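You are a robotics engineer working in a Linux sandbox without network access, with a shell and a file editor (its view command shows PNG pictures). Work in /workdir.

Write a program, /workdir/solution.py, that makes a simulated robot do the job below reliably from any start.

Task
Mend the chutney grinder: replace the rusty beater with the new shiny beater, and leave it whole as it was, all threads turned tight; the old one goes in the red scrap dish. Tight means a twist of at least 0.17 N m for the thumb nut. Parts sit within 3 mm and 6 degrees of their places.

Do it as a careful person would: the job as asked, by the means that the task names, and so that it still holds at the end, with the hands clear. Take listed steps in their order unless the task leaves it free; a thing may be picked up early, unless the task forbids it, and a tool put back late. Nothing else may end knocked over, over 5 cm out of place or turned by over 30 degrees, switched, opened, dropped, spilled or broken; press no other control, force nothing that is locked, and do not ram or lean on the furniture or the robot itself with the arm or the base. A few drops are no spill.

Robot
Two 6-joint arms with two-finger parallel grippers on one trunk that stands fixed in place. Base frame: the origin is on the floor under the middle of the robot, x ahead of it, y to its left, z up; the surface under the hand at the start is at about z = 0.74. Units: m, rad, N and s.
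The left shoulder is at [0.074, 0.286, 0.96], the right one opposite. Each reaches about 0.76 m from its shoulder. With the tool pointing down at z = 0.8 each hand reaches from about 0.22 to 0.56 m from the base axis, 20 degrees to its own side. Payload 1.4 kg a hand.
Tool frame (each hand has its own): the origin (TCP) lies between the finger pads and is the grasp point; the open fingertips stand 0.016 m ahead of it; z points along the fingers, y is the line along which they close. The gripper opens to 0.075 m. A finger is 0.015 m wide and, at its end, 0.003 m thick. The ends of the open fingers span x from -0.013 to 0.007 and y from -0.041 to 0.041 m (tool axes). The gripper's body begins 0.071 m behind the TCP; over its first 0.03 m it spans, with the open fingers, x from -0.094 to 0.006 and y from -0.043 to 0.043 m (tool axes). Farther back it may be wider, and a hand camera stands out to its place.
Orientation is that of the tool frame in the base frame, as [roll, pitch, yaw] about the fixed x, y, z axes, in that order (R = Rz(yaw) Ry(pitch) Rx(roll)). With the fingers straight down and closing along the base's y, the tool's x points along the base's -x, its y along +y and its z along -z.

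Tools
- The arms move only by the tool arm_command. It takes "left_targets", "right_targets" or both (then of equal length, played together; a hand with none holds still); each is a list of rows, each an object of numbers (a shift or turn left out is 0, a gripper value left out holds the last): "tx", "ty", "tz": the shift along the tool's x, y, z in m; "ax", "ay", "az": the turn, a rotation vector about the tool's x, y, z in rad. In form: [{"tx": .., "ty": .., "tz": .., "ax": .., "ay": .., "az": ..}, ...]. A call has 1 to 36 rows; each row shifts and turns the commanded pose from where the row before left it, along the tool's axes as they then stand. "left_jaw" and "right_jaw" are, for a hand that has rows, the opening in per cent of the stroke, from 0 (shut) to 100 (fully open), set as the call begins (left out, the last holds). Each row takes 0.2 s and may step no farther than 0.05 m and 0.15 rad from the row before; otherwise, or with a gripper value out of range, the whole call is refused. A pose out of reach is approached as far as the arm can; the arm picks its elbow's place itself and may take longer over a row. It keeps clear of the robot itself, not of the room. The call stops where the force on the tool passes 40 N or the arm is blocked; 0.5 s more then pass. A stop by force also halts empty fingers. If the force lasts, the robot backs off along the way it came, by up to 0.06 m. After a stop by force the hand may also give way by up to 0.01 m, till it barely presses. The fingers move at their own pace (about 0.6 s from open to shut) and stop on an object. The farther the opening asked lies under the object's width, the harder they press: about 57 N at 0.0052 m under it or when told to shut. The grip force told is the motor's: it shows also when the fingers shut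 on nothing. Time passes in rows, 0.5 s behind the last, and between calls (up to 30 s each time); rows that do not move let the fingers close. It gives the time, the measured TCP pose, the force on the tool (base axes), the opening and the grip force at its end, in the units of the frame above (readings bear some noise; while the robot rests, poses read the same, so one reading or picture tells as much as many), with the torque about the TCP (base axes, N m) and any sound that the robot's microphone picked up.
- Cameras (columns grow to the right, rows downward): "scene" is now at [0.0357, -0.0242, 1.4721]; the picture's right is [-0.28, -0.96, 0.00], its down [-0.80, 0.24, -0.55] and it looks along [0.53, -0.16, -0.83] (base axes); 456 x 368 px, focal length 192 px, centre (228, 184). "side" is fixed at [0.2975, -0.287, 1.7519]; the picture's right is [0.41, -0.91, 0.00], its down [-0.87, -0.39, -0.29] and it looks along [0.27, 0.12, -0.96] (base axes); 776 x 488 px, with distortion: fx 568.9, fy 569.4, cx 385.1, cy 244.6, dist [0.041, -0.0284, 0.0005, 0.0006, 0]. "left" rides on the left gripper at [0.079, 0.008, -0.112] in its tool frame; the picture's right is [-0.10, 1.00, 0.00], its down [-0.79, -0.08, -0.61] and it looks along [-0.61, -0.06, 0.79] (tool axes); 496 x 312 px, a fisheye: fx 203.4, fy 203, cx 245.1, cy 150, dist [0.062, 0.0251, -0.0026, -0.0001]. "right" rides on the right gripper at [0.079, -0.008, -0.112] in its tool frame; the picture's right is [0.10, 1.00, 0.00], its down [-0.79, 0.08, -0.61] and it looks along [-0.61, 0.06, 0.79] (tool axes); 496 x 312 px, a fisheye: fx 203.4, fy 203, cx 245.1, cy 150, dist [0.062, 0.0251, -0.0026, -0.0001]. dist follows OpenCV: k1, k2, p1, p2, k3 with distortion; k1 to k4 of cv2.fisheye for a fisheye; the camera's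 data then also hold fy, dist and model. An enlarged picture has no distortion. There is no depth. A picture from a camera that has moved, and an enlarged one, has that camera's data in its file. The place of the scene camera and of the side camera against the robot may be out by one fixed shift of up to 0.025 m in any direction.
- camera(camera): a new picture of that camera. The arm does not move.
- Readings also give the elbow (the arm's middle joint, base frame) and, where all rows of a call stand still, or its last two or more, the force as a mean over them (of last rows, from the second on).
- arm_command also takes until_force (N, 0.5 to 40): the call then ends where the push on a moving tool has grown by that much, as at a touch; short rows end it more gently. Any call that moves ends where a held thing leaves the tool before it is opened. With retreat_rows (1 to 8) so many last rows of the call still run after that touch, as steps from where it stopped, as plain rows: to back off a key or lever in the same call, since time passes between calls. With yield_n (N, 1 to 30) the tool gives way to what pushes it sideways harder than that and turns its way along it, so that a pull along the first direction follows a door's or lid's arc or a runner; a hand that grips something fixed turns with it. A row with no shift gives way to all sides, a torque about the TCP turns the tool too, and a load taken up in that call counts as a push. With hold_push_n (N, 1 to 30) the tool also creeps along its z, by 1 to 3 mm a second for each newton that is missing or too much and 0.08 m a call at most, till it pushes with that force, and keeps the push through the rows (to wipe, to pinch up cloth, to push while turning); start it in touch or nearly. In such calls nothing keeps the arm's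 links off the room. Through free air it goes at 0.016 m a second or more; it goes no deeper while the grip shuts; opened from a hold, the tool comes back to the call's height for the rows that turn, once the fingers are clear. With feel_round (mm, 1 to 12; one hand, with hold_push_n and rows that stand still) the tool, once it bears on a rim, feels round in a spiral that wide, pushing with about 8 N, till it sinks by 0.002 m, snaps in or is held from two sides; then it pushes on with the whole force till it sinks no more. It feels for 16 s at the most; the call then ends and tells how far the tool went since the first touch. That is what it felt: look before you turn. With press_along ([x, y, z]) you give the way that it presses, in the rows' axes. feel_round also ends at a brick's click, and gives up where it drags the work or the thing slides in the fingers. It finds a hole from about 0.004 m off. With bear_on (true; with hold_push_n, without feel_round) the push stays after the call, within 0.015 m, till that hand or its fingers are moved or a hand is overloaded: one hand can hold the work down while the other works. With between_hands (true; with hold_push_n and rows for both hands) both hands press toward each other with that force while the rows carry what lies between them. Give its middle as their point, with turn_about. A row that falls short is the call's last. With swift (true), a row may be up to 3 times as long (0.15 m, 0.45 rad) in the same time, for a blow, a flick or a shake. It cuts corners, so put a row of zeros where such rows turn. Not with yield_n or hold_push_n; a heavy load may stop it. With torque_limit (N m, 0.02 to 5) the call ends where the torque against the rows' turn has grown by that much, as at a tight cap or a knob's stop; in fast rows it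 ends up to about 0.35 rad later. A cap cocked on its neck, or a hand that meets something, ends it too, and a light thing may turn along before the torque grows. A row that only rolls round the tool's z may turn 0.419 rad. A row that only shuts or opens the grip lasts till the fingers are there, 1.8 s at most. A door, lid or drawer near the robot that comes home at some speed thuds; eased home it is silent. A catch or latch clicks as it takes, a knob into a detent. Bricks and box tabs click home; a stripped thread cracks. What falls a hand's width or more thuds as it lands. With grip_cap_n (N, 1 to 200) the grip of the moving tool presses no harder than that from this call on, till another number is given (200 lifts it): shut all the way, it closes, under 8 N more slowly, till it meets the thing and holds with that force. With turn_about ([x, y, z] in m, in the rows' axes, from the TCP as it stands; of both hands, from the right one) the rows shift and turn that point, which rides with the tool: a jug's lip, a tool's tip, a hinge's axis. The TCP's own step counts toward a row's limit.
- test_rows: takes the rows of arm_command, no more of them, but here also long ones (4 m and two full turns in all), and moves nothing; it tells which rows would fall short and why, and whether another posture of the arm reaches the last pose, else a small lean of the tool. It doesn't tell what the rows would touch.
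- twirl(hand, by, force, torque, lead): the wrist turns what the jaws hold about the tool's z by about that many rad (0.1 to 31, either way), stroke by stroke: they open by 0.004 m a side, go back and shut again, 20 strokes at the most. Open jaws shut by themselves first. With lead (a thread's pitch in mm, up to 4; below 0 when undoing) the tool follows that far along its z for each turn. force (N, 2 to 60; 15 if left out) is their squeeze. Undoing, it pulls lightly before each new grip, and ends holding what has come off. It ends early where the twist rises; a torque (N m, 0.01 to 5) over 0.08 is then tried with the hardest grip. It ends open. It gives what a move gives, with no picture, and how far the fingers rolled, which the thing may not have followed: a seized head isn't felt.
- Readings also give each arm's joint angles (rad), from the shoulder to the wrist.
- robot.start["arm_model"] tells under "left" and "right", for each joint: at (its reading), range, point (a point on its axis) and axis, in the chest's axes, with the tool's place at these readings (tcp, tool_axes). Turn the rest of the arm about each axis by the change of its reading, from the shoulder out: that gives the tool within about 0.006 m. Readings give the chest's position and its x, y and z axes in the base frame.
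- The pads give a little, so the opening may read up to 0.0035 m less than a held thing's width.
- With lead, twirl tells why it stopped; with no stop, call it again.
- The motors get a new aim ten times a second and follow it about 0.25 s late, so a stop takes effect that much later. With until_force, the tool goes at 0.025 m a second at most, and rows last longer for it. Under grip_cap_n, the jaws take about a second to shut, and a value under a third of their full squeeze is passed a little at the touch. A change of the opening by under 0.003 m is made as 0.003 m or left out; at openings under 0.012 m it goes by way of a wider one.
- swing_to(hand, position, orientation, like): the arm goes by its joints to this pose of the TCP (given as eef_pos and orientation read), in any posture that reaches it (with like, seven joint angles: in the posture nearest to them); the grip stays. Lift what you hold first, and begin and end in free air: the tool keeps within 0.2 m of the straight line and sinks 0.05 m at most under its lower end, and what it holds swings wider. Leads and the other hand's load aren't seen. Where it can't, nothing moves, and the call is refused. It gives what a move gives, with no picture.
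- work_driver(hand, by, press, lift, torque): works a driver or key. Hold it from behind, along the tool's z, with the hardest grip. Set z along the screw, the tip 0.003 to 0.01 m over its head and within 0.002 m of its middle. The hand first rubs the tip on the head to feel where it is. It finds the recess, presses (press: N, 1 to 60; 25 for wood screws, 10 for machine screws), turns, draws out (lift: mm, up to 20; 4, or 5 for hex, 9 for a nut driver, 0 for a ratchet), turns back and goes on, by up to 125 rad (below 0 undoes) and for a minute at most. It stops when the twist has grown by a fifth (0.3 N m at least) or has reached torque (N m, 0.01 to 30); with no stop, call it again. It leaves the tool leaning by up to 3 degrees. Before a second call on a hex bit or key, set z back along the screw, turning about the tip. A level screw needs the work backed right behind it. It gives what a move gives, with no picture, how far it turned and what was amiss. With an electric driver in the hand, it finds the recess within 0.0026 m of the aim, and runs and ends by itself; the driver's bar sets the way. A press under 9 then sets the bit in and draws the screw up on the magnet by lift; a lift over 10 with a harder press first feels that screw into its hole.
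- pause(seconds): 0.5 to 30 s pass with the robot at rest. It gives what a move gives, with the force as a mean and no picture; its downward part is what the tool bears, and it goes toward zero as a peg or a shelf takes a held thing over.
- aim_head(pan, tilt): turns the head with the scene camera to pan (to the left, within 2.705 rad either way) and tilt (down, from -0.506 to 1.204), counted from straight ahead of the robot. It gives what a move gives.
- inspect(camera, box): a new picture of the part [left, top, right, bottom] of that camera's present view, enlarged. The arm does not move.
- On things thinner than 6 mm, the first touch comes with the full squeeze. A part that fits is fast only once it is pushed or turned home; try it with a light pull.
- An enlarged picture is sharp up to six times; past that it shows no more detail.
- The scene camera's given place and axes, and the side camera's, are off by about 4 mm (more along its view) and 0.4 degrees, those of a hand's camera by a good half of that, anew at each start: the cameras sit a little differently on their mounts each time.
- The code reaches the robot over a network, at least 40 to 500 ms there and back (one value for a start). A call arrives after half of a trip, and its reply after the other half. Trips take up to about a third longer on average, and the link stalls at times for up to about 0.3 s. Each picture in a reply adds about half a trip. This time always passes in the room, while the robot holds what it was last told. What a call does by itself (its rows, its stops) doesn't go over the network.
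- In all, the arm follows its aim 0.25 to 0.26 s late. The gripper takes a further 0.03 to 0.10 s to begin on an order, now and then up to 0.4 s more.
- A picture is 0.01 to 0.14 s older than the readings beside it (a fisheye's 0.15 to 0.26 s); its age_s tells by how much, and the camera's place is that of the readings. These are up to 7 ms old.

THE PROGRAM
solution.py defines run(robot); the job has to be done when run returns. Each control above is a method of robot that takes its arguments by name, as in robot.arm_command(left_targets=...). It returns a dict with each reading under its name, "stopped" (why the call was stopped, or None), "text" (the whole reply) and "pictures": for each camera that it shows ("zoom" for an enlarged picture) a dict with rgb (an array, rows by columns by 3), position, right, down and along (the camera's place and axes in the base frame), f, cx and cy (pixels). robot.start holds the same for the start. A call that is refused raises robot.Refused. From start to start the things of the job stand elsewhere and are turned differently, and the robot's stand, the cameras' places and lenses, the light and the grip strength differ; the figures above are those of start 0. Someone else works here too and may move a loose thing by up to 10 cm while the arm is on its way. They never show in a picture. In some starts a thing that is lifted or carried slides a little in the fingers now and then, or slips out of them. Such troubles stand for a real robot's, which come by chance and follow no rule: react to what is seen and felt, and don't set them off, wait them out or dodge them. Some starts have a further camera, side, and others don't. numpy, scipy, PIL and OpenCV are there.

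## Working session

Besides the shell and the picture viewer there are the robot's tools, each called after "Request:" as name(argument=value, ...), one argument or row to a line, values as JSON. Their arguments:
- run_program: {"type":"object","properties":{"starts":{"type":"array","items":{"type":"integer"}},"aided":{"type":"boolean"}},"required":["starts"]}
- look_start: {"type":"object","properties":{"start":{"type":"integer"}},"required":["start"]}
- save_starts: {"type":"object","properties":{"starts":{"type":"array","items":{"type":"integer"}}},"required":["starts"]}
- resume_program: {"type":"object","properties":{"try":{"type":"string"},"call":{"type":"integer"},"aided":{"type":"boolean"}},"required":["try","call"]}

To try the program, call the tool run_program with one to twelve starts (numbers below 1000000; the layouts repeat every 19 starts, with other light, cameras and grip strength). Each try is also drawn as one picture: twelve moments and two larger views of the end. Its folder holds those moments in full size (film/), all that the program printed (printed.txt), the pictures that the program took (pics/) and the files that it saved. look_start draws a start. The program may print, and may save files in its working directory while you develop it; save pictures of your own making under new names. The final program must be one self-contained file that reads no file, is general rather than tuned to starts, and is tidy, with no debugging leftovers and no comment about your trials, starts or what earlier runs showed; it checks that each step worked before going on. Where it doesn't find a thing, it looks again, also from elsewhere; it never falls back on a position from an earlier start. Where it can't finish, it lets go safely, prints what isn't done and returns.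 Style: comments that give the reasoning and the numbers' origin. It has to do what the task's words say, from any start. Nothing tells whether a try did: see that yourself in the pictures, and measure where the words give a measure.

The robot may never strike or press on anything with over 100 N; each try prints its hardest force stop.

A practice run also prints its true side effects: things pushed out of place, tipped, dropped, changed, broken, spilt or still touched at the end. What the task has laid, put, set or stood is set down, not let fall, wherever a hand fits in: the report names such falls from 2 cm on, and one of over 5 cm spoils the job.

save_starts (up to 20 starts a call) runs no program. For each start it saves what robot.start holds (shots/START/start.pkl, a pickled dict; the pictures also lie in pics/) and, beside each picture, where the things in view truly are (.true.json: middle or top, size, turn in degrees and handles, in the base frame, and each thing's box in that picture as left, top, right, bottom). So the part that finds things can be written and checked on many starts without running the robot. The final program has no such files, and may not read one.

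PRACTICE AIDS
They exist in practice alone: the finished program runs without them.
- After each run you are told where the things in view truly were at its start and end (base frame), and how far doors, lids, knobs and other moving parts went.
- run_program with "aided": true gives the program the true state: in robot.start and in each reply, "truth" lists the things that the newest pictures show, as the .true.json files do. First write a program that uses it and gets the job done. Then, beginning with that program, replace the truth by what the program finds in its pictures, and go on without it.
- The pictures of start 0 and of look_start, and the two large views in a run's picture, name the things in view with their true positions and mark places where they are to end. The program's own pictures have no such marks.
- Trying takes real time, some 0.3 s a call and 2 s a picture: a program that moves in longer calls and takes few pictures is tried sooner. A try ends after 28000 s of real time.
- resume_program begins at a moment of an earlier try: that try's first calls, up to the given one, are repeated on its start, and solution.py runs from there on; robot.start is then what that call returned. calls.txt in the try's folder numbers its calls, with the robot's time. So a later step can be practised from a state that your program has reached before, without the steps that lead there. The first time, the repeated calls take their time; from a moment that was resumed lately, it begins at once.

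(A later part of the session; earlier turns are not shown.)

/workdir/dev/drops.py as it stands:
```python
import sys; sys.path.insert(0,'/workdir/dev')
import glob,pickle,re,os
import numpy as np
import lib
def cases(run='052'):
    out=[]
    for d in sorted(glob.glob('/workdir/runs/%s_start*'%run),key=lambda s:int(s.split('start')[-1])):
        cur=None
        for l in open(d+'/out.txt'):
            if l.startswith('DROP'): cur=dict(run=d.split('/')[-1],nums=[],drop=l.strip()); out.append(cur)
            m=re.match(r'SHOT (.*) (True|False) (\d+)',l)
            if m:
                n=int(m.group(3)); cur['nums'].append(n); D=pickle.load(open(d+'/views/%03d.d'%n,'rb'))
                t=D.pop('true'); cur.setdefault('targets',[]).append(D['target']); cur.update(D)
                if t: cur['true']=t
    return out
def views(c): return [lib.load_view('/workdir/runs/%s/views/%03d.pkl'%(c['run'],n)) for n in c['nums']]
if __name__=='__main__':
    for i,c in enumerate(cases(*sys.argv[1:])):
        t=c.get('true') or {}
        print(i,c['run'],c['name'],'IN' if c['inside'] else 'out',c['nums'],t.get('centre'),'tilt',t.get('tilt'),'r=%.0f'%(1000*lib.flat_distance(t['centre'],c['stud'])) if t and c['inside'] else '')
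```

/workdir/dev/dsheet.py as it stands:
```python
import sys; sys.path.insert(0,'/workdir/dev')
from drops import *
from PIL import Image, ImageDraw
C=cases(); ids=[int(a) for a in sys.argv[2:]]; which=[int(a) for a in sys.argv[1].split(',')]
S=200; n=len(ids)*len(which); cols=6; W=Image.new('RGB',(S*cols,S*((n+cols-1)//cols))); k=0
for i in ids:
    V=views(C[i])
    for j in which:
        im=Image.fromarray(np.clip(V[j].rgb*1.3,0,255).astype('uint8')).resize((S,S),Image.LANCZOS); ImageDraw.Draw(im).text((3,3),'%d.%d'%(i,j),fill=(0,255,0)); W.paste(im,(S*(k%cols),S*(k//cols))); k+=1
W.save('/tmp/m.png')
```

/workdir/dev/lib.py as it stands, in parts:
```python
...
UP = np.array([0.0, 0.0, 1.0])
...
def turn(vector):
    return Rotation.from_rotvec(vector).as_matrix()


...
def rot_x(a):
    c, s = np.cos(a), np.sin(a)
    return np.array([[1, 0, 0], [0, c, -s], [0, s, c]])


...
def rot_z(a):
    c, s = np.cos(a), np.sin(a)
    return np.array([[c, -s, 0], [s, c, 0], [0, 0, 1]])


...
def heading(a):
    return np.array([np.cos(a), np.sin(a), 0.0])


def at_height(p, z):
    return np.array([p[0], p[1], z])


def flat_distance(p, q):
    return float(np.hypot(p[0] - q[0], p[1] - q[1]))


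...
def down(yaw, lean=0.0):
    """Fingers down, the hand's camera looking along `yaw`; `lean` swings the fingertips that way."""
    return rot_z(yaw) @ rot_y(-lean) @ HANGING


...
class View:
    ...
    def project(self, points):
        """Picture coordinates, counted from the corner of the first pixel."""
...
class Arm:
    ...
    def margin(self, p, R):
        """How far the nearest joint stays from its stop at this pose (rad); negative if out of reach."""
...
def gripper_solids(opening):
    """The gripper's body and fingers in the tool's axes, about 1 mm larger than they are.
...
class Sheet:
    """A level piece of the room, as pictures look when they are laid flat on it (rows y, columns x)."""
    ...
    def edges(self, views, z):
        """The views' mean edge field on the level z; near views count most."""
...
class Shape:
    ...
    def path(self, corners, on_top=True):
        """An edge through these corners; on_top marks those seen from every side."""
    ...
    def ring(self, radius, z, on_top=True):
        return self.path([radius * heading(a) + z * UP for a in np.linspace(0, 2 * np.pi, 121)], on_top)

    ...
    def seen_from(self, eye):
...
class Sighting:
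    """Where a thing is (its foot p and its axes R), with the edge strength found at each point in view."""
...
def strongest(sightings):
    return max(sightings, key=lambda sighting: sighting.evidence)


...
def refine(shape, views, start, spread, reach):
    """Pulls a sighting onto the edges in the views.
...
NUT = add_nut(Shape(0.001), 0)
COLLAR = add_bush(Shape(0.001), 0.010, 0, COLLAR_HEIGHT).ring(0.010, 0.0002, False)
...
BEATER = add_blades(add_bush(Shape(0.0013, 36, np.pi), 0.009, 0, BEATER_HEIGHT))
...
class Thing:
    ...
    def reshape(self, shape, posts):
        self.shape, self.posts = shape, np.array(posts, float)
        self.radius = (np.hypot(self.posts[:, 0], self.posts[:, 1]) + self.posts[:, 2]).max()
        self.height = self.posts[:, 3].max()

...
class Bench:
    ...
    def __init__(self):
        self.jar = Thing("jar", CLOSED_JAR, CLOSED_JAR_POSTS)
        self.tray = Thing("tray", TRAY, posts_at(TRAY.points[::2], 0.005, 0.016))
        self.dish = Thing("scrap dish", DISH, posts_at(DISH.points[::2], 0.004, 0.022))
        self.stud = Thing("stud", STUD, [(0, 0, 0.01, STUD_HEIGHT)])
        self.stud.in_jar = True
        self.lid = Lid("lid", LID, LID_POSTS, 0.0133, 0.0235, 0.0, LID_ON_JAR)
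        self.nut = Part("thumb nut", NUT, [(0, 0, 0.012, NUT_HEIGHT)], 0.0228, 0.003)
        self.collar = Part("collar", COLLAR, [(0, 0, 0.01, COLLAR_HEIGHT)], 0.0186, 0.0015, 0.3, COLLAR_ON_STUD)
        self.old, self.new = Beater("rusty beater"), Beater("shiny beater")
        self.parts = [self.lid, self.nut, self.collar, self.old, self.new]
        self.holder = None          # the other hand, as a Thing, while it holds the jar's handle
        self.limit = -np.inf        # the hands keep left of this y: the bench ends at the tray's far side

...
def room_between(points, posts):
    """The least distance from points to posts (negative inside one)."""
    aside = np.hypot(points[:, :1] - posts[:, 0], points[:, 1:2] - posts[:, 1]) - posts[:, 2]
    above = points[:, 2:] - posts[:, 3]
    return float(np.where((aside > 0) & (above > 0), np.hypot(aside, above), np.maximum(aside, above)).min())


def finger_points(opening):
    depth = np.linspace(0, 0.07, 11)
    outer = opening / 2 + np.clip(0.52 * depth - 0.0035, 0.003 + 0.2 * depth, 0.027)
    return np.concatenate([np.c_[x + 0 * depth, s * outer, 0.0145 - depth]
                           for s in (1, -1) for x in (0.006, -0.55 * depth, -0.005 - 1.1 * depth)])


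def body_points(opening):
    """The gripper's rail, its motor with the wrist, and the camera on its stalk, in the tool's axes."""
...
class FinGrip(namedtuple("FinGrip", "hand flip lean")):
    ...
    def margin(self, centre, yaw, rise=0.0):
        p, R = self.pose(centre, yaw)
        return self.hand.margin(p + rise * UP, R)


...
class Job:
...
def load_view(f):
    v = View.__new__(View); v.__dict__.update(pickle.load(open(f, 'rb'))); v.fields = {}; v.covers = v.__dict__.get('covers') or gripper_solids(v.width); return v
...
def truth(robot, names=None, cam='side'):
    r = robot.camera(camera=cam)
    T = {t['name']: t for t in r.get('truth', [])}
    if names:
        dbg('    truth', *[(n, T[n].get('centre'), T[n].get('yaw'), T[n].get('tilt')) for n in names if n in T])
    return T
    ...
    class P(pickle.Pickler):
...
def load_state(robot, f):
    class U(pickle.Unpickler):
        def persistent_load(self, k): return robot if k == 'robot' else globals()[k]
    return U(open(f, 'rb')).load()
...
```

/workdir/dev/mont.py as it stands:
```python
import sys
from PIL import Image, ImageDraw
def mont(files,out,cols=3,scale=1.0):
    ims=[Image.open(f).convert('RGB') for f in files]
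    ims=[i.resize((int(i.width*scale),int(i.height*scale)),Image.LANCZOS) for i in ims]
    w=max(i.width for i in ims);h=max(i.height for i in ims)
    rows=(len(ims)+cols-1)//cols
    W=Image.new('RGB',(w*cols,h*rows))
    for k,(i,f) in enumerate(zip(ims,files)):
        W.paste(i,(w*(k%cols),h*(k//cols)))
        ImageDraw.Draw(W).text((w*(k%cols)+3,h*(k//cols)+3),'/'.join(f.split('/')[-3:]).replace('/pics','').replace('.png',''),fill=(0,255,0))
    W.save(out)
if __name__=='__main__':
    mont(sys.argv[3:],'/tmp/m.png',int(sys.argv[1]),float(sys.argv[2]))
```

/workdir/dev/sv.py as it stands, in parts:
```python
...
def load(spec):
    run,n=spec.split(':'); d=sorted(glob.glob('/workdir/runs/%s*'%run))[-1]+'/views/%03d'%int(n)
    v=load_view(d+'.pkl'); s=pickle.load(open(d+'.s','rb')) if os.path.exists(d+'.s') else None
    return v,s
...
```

View /tmp/m.png

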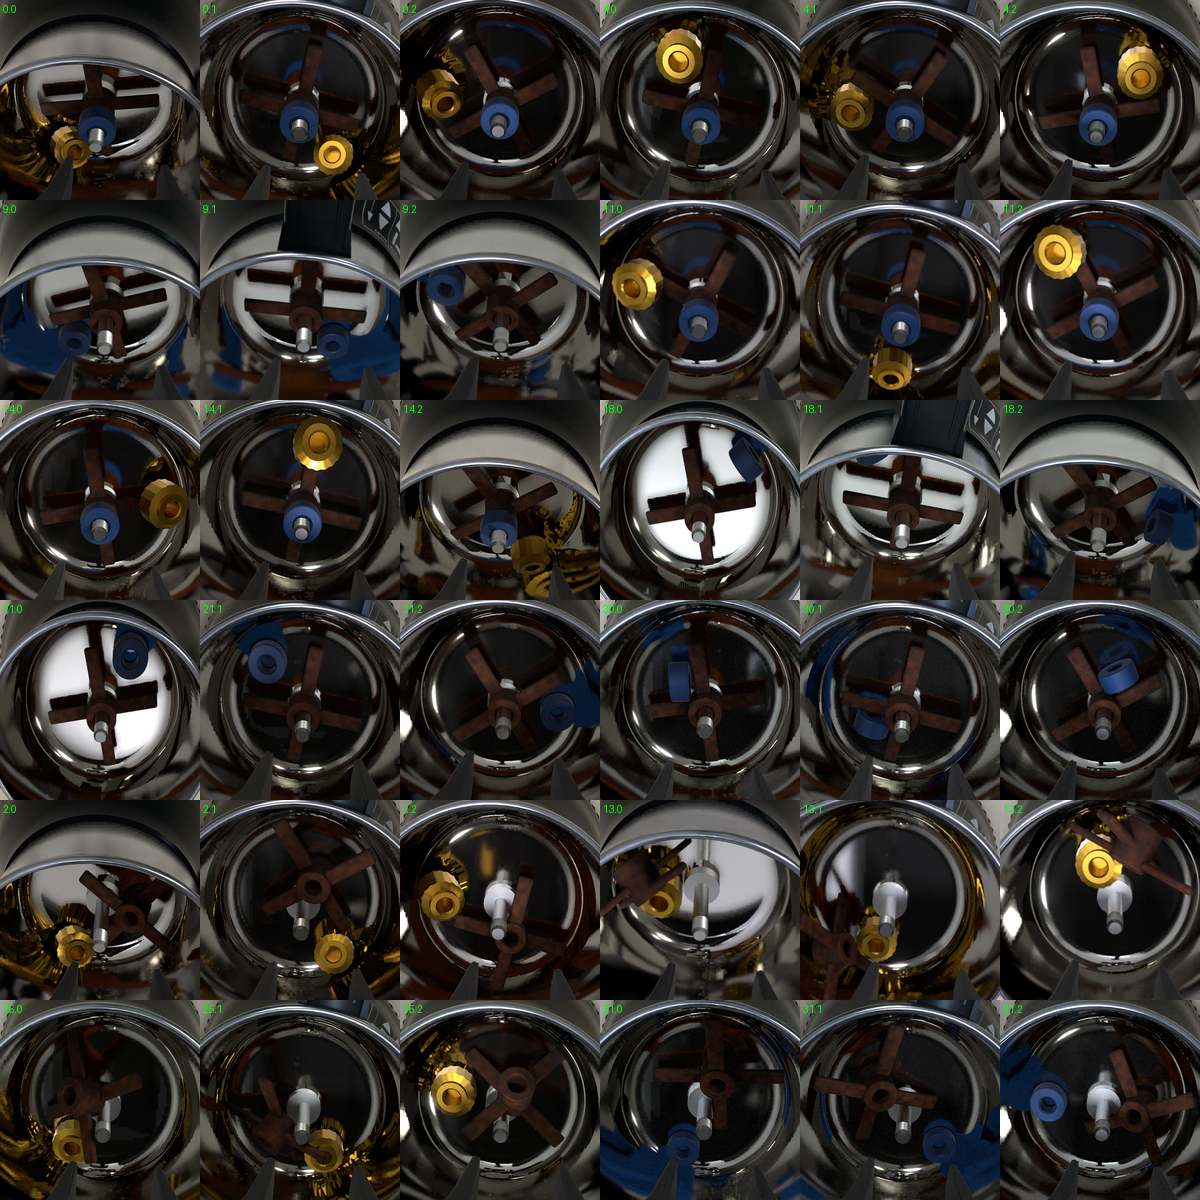

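```bash
cd /workdir; cat > dev/feas.py <<'E'
import sys; sys.path.insert(0,'/workdir/dev')
from drops import *
from lib import *
import lib, __main__
C=cases()
def job_of(c):
    t,i,job=lib.load_state(None,'/workdir/runs/%s/state_20.pkl'%c['run']); return job
if __name__=='__main__':
  for i in (0,4,9,11,14,21,23,26,35,18,30,33):
    c=C[i]; job=job_of(c); hand,bench=job.right,job.bench; hand.held=None
    for p in bench.parts:
        if p is not bench.lid: p.at=None; p.in_jar=False
    stud=c['stud']; bench.jar.at.p[:2]=stud[:2]
    tj=[v.truth.get('chutney jar') for v in views(c)]; tj=[t for t in tj if t][0]
    axis=np.array(tj['centre'])-0.023*heading(np.radians(tj['yaw']))
    centre=np.array(c['true']['centre'])-at_height(axis-stud,0)
    w=0.0228 if 'nut' in c['name'] else 0.0186
    stack=np.array([[*stud[:2],0.010,stud[2]+0.028],[*stud[:2],0.004,stud[2]+0.0385]])
    posts=np.r_[bench.posts(),stack]; out=np.r_[body_points(w+0.008),finger_points(w+0.008)]
    res=[]
    for yaw,lean,tilt in product(np.arange(0,6.28,0.15),np.arange(-0.4,0.95,0.12),np.arange(-4,5)*0.1):
        R=down(yaw,lean)@rot_x(tilt); p=centre-R@(0,0,0.0115)
        room=room_between(p+out@R.T,posts)
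        if room>-0.004:
            m=hand.margin(p,R)
            if m>0.03: res.append((room,yaw,lean,tilt,m))
    res.sort(reverse=True); z=[r for r in res if abs(r[3])<0.15]
    print(i,c['name'],'r=%.0f bearing=%.0f'%(1000*flat_distance(centre,stud),np.degrees(np.arctan2(*(centre-stud)[1::-1]))),'n>0:',sum(r[0]>0 for r in res),'best',np.round(res[0],3) if res else None,'small tilt',np.round(z[0],3) if z else None)
E
time python3 dev/feas.py
```

```text
0 thumb nut r=32 bearing=3 n>0: 46 best [ 0.004  6.     0.8   -0.2    0.929] small tilt [ 0.004  6.15   0.8   -0.1    0.952]
4 thumb nut r=31 bearing=-124 n>0: 7 best [ 0.     1.05  -0.16  -0.1    0.354] small tilt [ 0.     1.05  -0.16  -0.1    0.354]
9 collar r=33 bearing=-7 n>0: 11 best [0.003 6.15  0.8   0.    1.008] small tilt [0.003 6.15  0.8   0.    1.008]
11 thumb nut r=35 bearing=-42 n>0: 5 best [0.002 6.15  0.8   0.3   0.709] small tilt [-0.    5.4  -0.04  0.    0.55]
14 thumb nut r=36 bearing=135 n>0: 21 best [ 0.004  1.8    0.8   -0.3    0.318] small tilt [ 0.002  2.1    0.8   -0.1    0.123]
21 collar r=31 bearing=-175 n>0: 4 best [ 0.001  0.    -0.28   0.1    0.061] small tilt [ 0.001  0.    -0.28   0.1    0.061]
23 thumb nut r=29 bearing=-8 n>0: 27 best [0.004 6.15  0.8   0.    0.894] small tilt [0.004 6.15  0.8   0.    0.894]
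26 thumb nut r=31 bearing=21 n>0: 42 best [ 0.004  0.15   0.8   -0.1    0.785] small tilt [ 0.004  0.15   0.8   -0.1    0.785]
35 thumb nut r=30 bearing=-81 n>0: 2 best [0.001 5.1   0.68  0.1   0.106] small tilt [0.001 5.1   0.68  0.1   0.106]
18 collar r=37 bearing=170 n>0: 2 best [ 0.001  0.    -0.4   -0.2    0.047] small tilt [ 0.     6.15  -0.4   -0.1    0.042]
30 collar r=18 bearing=-98 n>0: 28 best [0.002 5.1   0.56  0.2   0.041] small tilt [0.001 1.35  0.08  0.    0.718]
33 collar r=36 bearing=115 n>0: 32 best [ 0.003  1.65   0.8   -0.2    0.689] small tilt [0.003 1.95  0.92  0.    0.412]
real	1m2.647s
user	1m0.922s
sys	0m1.329s
```

```bash
cd /workdir; sed -n 1,40p dev/ov.py | cut -c1-200; cat > /tmp/v.py <<'E'
import sys; sys.path.insert(0,'/workdir/dev')
from drops import *
from PIL import Image
C=cases(); W=Image.new('RGB',(1200,400))
for k,(i,j) in enumerate(((4,0),(11,1),(20,0))):
    v=views(C[i])[j]; px=v.project(np.array(C[i]['true']['centre'])); print(v.rgb.shape,px,np.linalg.norm(v.p-C[i]['true']['centre'])/v.f[0]*1000,'mm/px')
    x,y=px.astype(int); W.paste(Image.fromarray(v.rgb).crop((x-90,y-90,x+90,y+90)).resize((400,400),Image.LANCZOS),(400*k,0))
W.save('/tmp/m.png')
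E
python3 /tmp/v.py
```

```text
import sys; sys.path.insert(0,'/workdir/dev')
from lib import *
from PIL import Image
from mont import mont
def V(run,*ns):
    import glob
    d=sorted(glob.glob('/workdir/runs/%s*'%run))[-1]
    return [load_view(d+'/views/%03d.pkl'%n) for n in ns]
_K=[0]
def nudged(views,s):
    import copy
    out=[]
    for v,n in zip(views,s.nudges):
        w=copy.copy(v);w.c=v.c+n*v.f;out.append(w)
    return out
def overlay(shape,v,s,gain=1.3,crop=None,up=1):
    im=np.clip(v.rgb.astype(float)*gain,0,255).astype(np.uint8)
    P=np.zeros((0,3))
    if shape is not None:
        P,_=shape.seen_from((v.p-s.p)@s.R);P=s.p+P@s.R.T
    px=v.project(P);ok=v.shows(P,px)
    if crop:
        c=v.project(s.p+s.R[:,2]*crop[1]);h=int(crop[0]*v.f[0]/np.linalg.norm(s.p-v.p));o=np.rint(c-h).astype(int);up=496/(2*h)
        im=cv2.warpAffine(im,np.array([[up,0,-o[0]*up+up/2-.5],[0,up,-o[1]*up+up/2-.5]]),(496,496),flags=cv2.INTER_CUBIC);px=(px-o)*up
    for u in px[ok]: cv2.circle(im,tuple(np.rint((u-0.5)*8).astype(int)),9,(0,255,0),-1,cv2.LINE_AA,3)
    _K[0]+=1;f='/tmp/ov%d.png'%_K[0];Image.fromarray(im).save(f);return f
def rzmap(views,s,rs,zs,blur=1.2,half=None):
    out=np.zeros((len(zs),len(rs)));a=np.linspace(0,2*np.pi,90,endpoint=False);cnt=0
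    for v in views:
        F=edge_field(v.rgb,blur);F=np.stack([F.real,F.imag],-1).astype(np.float32)
        U=np.stack([np.cos(a),np.sin(a),0*a],1);T=np.stack([-np.sin(a),np.cos(a),0*a],1)
        P=s.p+(rs[None,:,None,None]*U+zs[:,None,None,None]*UP)@s.R.T
        px=v.project(P);t=v.project(P+1e-5*T@s.R.T)-px;t=t@[1,1j];t/=abs(t)
        ok=v.shows(P,px)
        e=v.sample(F,px)@[1,1j];out+=(ok*np.maximum((-e*np.conj(t)**2).real,0)).sum(-1);cnt=cnt+ok.sum(-1)
    return out/np.maximum(cnt,30)
def show_rz(M,rs,zs,name,thr=0.3):
    pk=np.argwhere((M==ndimage.maximum_filter(M,5))&(M>thr));pk=sorted(pk,key=lambda k:-M[tuple(k)])[:10]
    print(name,' '.join('(r%.1f z%.1f %.2f)'%(rs[j]*1e3,zs[i]*1e3,M[i,j]) for i,j in pk))
    f='/tmp/rz_%s.png'%name;Image.fromarray(np.clip(M*300,0,255).astype(np.uint8)[::-1]).resize((len(rs)*400//len(zs),400),Image.NEAREST).save(f);return f
(496, 496, 3) [182.3182 152.0521] 0.22890511582275966 mm/px
(496, 496, 3) [232.5332 427.1672] 0.24953122424750185 mm/px
(496, 496, 3) [-152.5055  124.8828] 0.34666736223452776 mm/px
```

View /tmp/m.png

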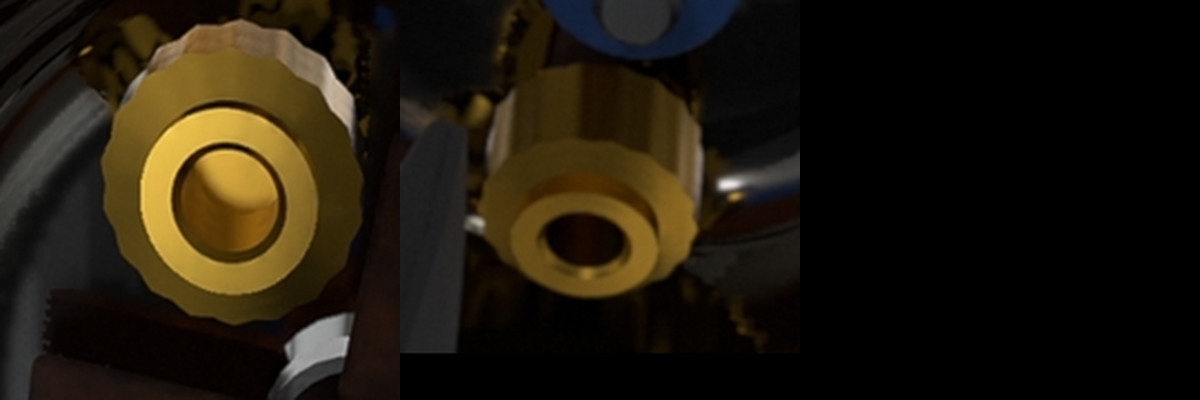

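```bash
cd /workdir; nproc; cat > dev/tum.py <<'E'
import os
os.environ['OMP_NUM_THREADS']=os.environ['OPENBLAS_NUM_THREADS']='1'
import sys; sys.path.insert(0,'/workdir/dev')
from drops import *
from lib import *
from copy import deepcopy
import time
cv2.setNumThreads(1)
ANY={'thumb nut':deepcopy(NUT).ring(0.008,0.0002).ring(0.005,-0.0002),'collar':deepcopy(COLLAR).ring(0.005,-0.0002),'rusty beater':deepcopy(BEATER).ring(0.009,0.0002).ring(0.005,-0.0002)}
H={'thumb nut':0.018,'collar':0.010,'rusty beater':0.018}
def tumbles(shape, apart):
    turns=[]
    for tilt in np.linspace(0,np.pi,int(np.pi/apart)+1):
        n=int(2*np.pi*np.sin(tilt)/apart)+1
        turns+=[turn(tilt*heading(2*np.pi*i/n))@rot_z(yaw) for i in range(n) for yaw in shape.yaws[::3]]
    return turns
def search_tumbled(shape, views, middle, around, within, heights, count, k=1.0):
    step=k*shape.spacing
    half=int(1.6*np.linalg.norm(shape.points-middle,axis=1).max()/step)
    sheet=Sheet(around-within-half*step,around+within+half*step,step)
    centres=np.concatenate([Sheet(around-within,around+within,1.5*step).points(z).reshape(-1,3) for z in heights])
    def flat(view,points):
        ray=points-view.p
        return (view.p+ray*((around[2]-view.p[2])/ray[:,2:]))[:,:2]
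    fields=[sheet.edges([view],around[2]) for view in views]
    cells=[np.clip(np.rint((flat(view,centres)-(sheet.x[0],sheet.y[0]))/step).astype(int),0,(len(sheet.x)-1,len(sheet.y)-1)) for view in views]
    cells=[c@(1,len(sheet.x)) for c in cells]
    found=[]
    for R in tumbles(shape,0.26):
        score=0
        for view,field,cell in zip(views,fields,cells):
            points,tangents=shape.seen_from((view.p-around)@R+middle)
            points=around+(points-middle)@R.T
            at=flat(view,points); along=(flat(view,points+1e-5*tangents@R.T)-at)@[1,1j]
            pattern=np.zeros((2*half+1,2*half+1),np.complex64)
            np.add.at(pattern,tuple(np.clip(np.rint((at-around[:2])/step).astype(int)+half,0,2*half).T[::-1]),-(along/np.abs(along))**2*np.minimum(np.abs(along)/1e-5,1))
            score=score+sum(cv2.filter2D(np.ascontiguousarray(part(field)),-1,np.ascontiguousarray(part(pattern)),borderType=cv2.BORDER_CONSTANT) for part in (np.real,np.imag)).ravel()[cell]
        found.append((score.max(),centres[score.argmax()],R))
    found.sort(key=lambda f:-f[0])
    return [Sighting(c-R@middle,R) for _,c,R in found[:count]]
def one(a):
    i,use=a; c=cases()[i]; V=views(c); V=[V[j] for j in use]; shape=ANY[c['name']]; middle=H[c['name']]/2*UP; t0=time.process_time()
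    big='beater' in c['name']
    if c['inside']: around=c['stud']+0.012*UP; within=0.028 if big and 0 else 0.042; hs=c['stud'][2]+np.arange(0.001,0.03 if big else 0.022,0.002)
    else:
        around=c['targets'][-1].copy(); within=0.05; hs=0.744+np.arange(0.004,0.022,0.002)
    G=search_tumbled(shape,V,middle,around,within,hs,20,1.3 if big else 1.0); t1=time.process_time()
    S=[refine(shape,V,g,[0.003]*3+[0.15]*3,3*shape.spacing) for g in G]; k=int(np.argmax([s.evidence for s in S]))
    s=strongest([S[k],refine(shape,V,S[k],[0.003]*3+[0.15]*3,1.5*shape.spacing)])
    tj=[v.truth.get('chutney jar') for v in V]; tj=[t for t in tj if t]
    off=at_height(np.array(tj[0]['centre'])-0.023*heading(np.radians(tj[0]['yaw']))-c['stud'],0) if tj else 0
    d=s.p+s.R@middle+off-c['true']['centre']
    ok=np.linalg.norm(d)<0.007 and min(abs(np.degrees(s.tilt)-c['true']['tilt']),abs(180-np.degrees(s.tilt)-c['true']['tilt']) if c['name']=='collar' else 99)<15
    return (i,s.p,s.R,'%d %s %s %s d=%s tilt %.0f/%d fit %.2f rank %d cpu %.0f+%.0f'%(i,'ok ' if ok else 'BAD',c['name'][-6:],'IN' if c['inside'] else 'out',(d*1000).round(0),np.degrees(s.tilt),c['true']['tilt'],s.fit,k,t1-t0,time.process_time()-t1))
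if __name__=='__main__':
    from multiprocessing import Pool
    ids=[int(a) for a in sys.argv[2:]] or [i for i,c in enumerate(cases()) if not (c['inside'] and flat_distance(c['true']['centre'],c['stud'])<0.008 and c['true']['tilt']<5)]
    use=[int(a) for a in sys.argv[1].split(',')]
    with Pool(os.cpu_count()) as P: R=P.map(one,[(i,use) for i in ids],1)
    for r in R: print(r[3])
    pickle.dump({r[0]:r[1:3] for r in R},open('/tmp/tum.pkl','wb'))
E
time python3 dev/tum.py 0,1,2
```

```text
2
0 ok  mb nut IN d=[ 1. -1.  1.] tilt 148/149 fit 0.79 rank 10 cpu 2+1
1 ok  collar out d=[2. 0. 1.] tilt 1/0 fit 0.84 rank 7 cpu 2+0
2 ok  beater IN d=[-0.  1. -0.] tilt 166/166 fit 0.64 rank 4 cpu 22+1
4 ok  mb nut IN d=[1. 1. 1.] tilt 179/180 fit 0.86 rank 6 cpu 2+1
5 ok  collar out d=[ 1. -1.  1.] tilt 179/0 fit 0.86 rank 11 cpu 2+0
6 ok  beater IN d=[-1. -2.  1.] tilt 144/143 fit 0.67 rank 11 cpu 22+1
7 ok  mb nut out d=[2. 0. 1.] tilt 0/0 fit 0.78 rank 5 cpu 2+1
9 ok  collar IN d=[-0.  3.  1.] tilt 178/0 fit 0.73 rank 17 cpu 1+0
11 ok  mb nut IN d=[ 0. -1.  2.] tilt 168/168 fit 0.79 rank 11 cpu 2+1
12 ok  collar out d=[-1. -2.  2.] tilt 1/0 fit 0.82 rank 7 cpu 2+0
13 BAD beater IN d=[ 26.  60. -16.] tilt 74/107 fit 0.36 rank 0 cpu 22+1
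14 ok  mb nut IN d=[ 0. -1.  0.] tilt 159/161 fit 0.74 rank 1 cpu 2+1
15 ok  collar out d=[ 2. -0.  0.] tilt 0/0 fit 0.87 rank 3 cpu 2+0
16 ok  beater IN d=[-3. -3. -0.] tilt 166/167 fit 0.69 rank 0 cpu 22+1
17 ok  mb nut out d=[ 2. -2. -0.] tilt 1/0 fit 0.78 rank 5 cpu 2+1
18 BAD collar IN d=[73.  7. -5.] tilt 61/90 fit 0.46 rank 2 cpu 2+1
19 ok  beater IN d=[-3.  3. -4.] tilt 5/11 fit 0.33 rank 16 cpu 22+1
20 ok  mb nut out d=[ 1. -1.  1.] tilt 180/180 fit 0.76 rank 10 cpu 2+0
21 ok  collar IN d=[ 0. -0.  1.] tilt 0/0 fit 0.86 rank 10 cpu 1+0
23 ok  mb nut IN d=[-0.  2.  1.] tilt 179/180 fit 0.76 rank 14 cpu 2+1
24 ok  collar out d=[ 2. -0.  1.] tilt 1/180 fit 0.88 rank 17 cpu 2+0
25 ok  beater IN d=[1. 1. 1.] tilt 47/48 fit 0.61 rank 1 cpu 22+1
26 BAD mb nut IN d=[-27. -10.  11.] tilt 26/180 fit 0.45 rank 8 cpu 2+1
27 ok  collar out d=[ 2. -2.  1.] tilt 89/90 fit 0.75 rank 3 cpu 2+0
29 ok  mb nut out d=[ 2. -0.  0.] tilt 1/0 fit 0.74 rank 6 cpu 2+1
30 ok  collar IN d=[-1. -0.  2.] tilt 91/90 fit 0.67 rank 0 cpu 1+0
31 ok  beater IN d=[ 0. -0. -0.] tilt 157/157 fit 0.63 rank 0 cpu 22+1
32 ok  mb nut out d=[-0. -0. -0.] tilt 1/0 fit 0.75 rank 1 cpu 2+1
33 ok  collar IN d=[ 1. -0.  2.] tilt 89/90 fit 0.64 rank 0 cpu 1+0
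34 ok  beater IN d=[ 2. -1.  1.] tilt 11/11 fit 0.57 rank 10 cpu 21+1
35 BAD mb nut IN d=[-7. 27. 16.] tilt 6/180 fit 0.42 rank 1 cpu 2+1
36 ok  collar out d=[ 1. -2.  1.] tilt 1/180 fit 0.83 rank 3 cpu 2+0
37 BAD beater IN d=[-43.  53. -24.] tilt 104/62 fit 0.34 rank 9 cpu 23+1
real	2m24.125s
user	4m17.788s
sys	0m0.684s
```

```bash
cd /workdir; python3 dev/tum.py 0,1,2,3 13 18 19 26 35 37; sed -i 's/cols=6/cols=8/; s/S=200/S=160/' dev/dsheet.py; python3 dev/dsheet.py 0,1,2,3 13 18 19 26 35 37
```

```text
13 BAD beater IN d=[ 35.  50. -21.] tilt 73/107 fit 0.37 rank 19 cpu 31+1
18 BAD collar IN d=[73. 10. -8.] tilt 59/90 fit 0.43 rank 4 cpu 2+1
19 ok  beater IN d=[-2.  2.  2.] tilt 11/11 fit 0.45 rank 17 cpu 31+1
26 BAD mb nut IN d=[-30. -11.  15.] tilt 5/180 fit 0.43 rank 4 cpu 2+1
35 BAD mb nut IN d=[-8. 27. 17.] tilt 5/180 fit 0.43 rank 2 cpu 2+1
37 BAD beater IN d=[-52.  36. -21.] tilt 103/62 fit 0.34 rank 17 cpu 31+1
```

View /tmp/m.png

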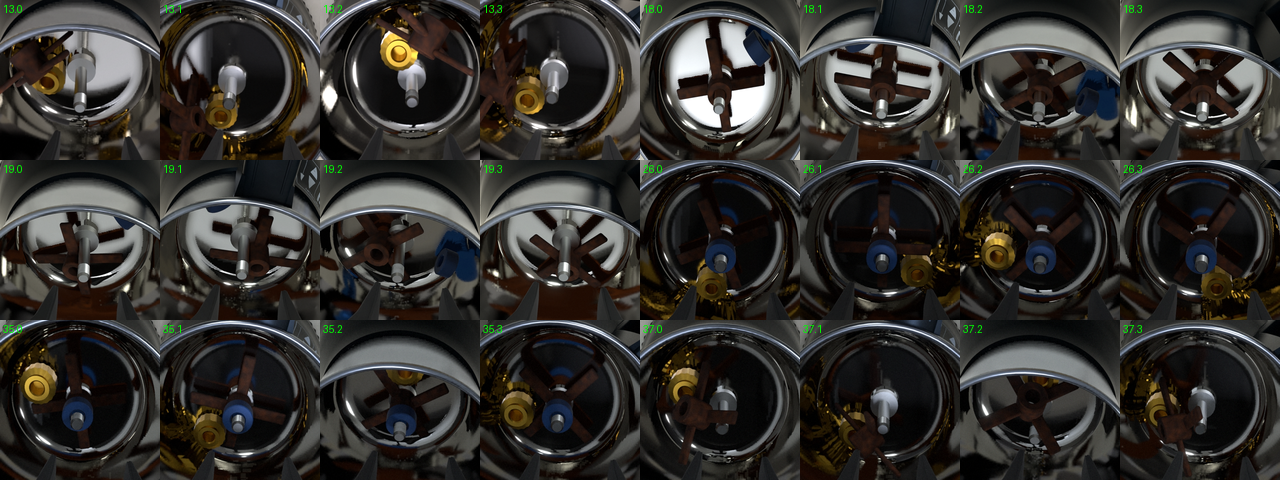

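```bash
cd /workdir
cat > /tmp/cmp.py <<'E'
import os
os.environ['OMP_NUM_THREADS']=os.environ['OPENBLAS_NUM_THREADS']='1'
import sys; sys.path.insert(0,'/workdir/dev')
from tum import *
import glob,collections
NEW={'NUT':ANY['thumb nut'],'COLLAR':ANY['collar'],'BEATER':ANY['rusty beater']}
st=collections.defaultdict(list)
for f in sorted(glob.glob('/workdir/runs/050_*/views/*.s')):
    s=pickle.load(open(f,'rb'))
    if s['shape'] not in NEW or not s['S']: continue
    v=load_view(f[:-2]+'.pkl'); g=Sighting(s['S'][0]['p'],s['S'][0]['R']); held=v.width<0.026
    if held: v.covers=gripper_solids(v.width)
    sp=[0.0015]*3+[0.03,0.03,0.1] if held else [0.004,0.004,0.0015,0.004,0.004,0.1]
    a,b=(refine(sh,[v],g,sp,0.002) for sh in (getattr(lib,s['shape']),NEW[s['shape']]))
    st[s['shape'],held].append((a.fit,b.fit-a.fit,np.linalg.norm(a.p-b.p)*1000))
for k,x in st.items():
    x=np.array(x); print(k,len(x),'fit min %.2f mean %.2f'%(x[:,0].min(),x[:,0].mean()),'dfit mean %.3f min %.3f'%(x[:,1].mean(),x[:,1].min()),'dp mean %.2f max %.2f'%(x[:,2].mean(),x[:,2].max()))
E
python3 /tmp/cmp.py; cat dev/sub.py
```

```text
('BEATER', False) 55 fit min 0.19 mean 0.71 dfit mean 0.002 min -0.030 dp mean 0.13 max 0.56
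('BEATER', True) 40 fit min 0.62 mean 0.71 dfit mean 0.001 min -0.025 dp mean 0.14 max 0.73
('NUT', False) 156 fit min 0.61 mean 0.72 dfit mean 0.000 min 0.000 dp mean 0.00 max 0.00
('NUT', True) 25 fit min 0.62 mean 0.70 dfit mean 0.000 min 0.000 dp mean 0.00 max 0.00
('COLLAR', True) 30 fit min 0.60 mean 0.70 dfit mean 0.000 min 0.000 dp mean 0.00 max 0.00
('COLLAR', False) 17 fit min 0.16 mean 0.77 dfit mean 0.000 min 0.000 dp mean 0.00 max 0.00
def sub(f,a,b,n=1):
    f='/workdir/src/'+f if not f.startswith('/') else f
    s=open(f).read(); assert s.count(a)>=1,(f,a); open(f,'w').write(s.replace(a,b) if n==0 else s.replace(a,b,n))
```

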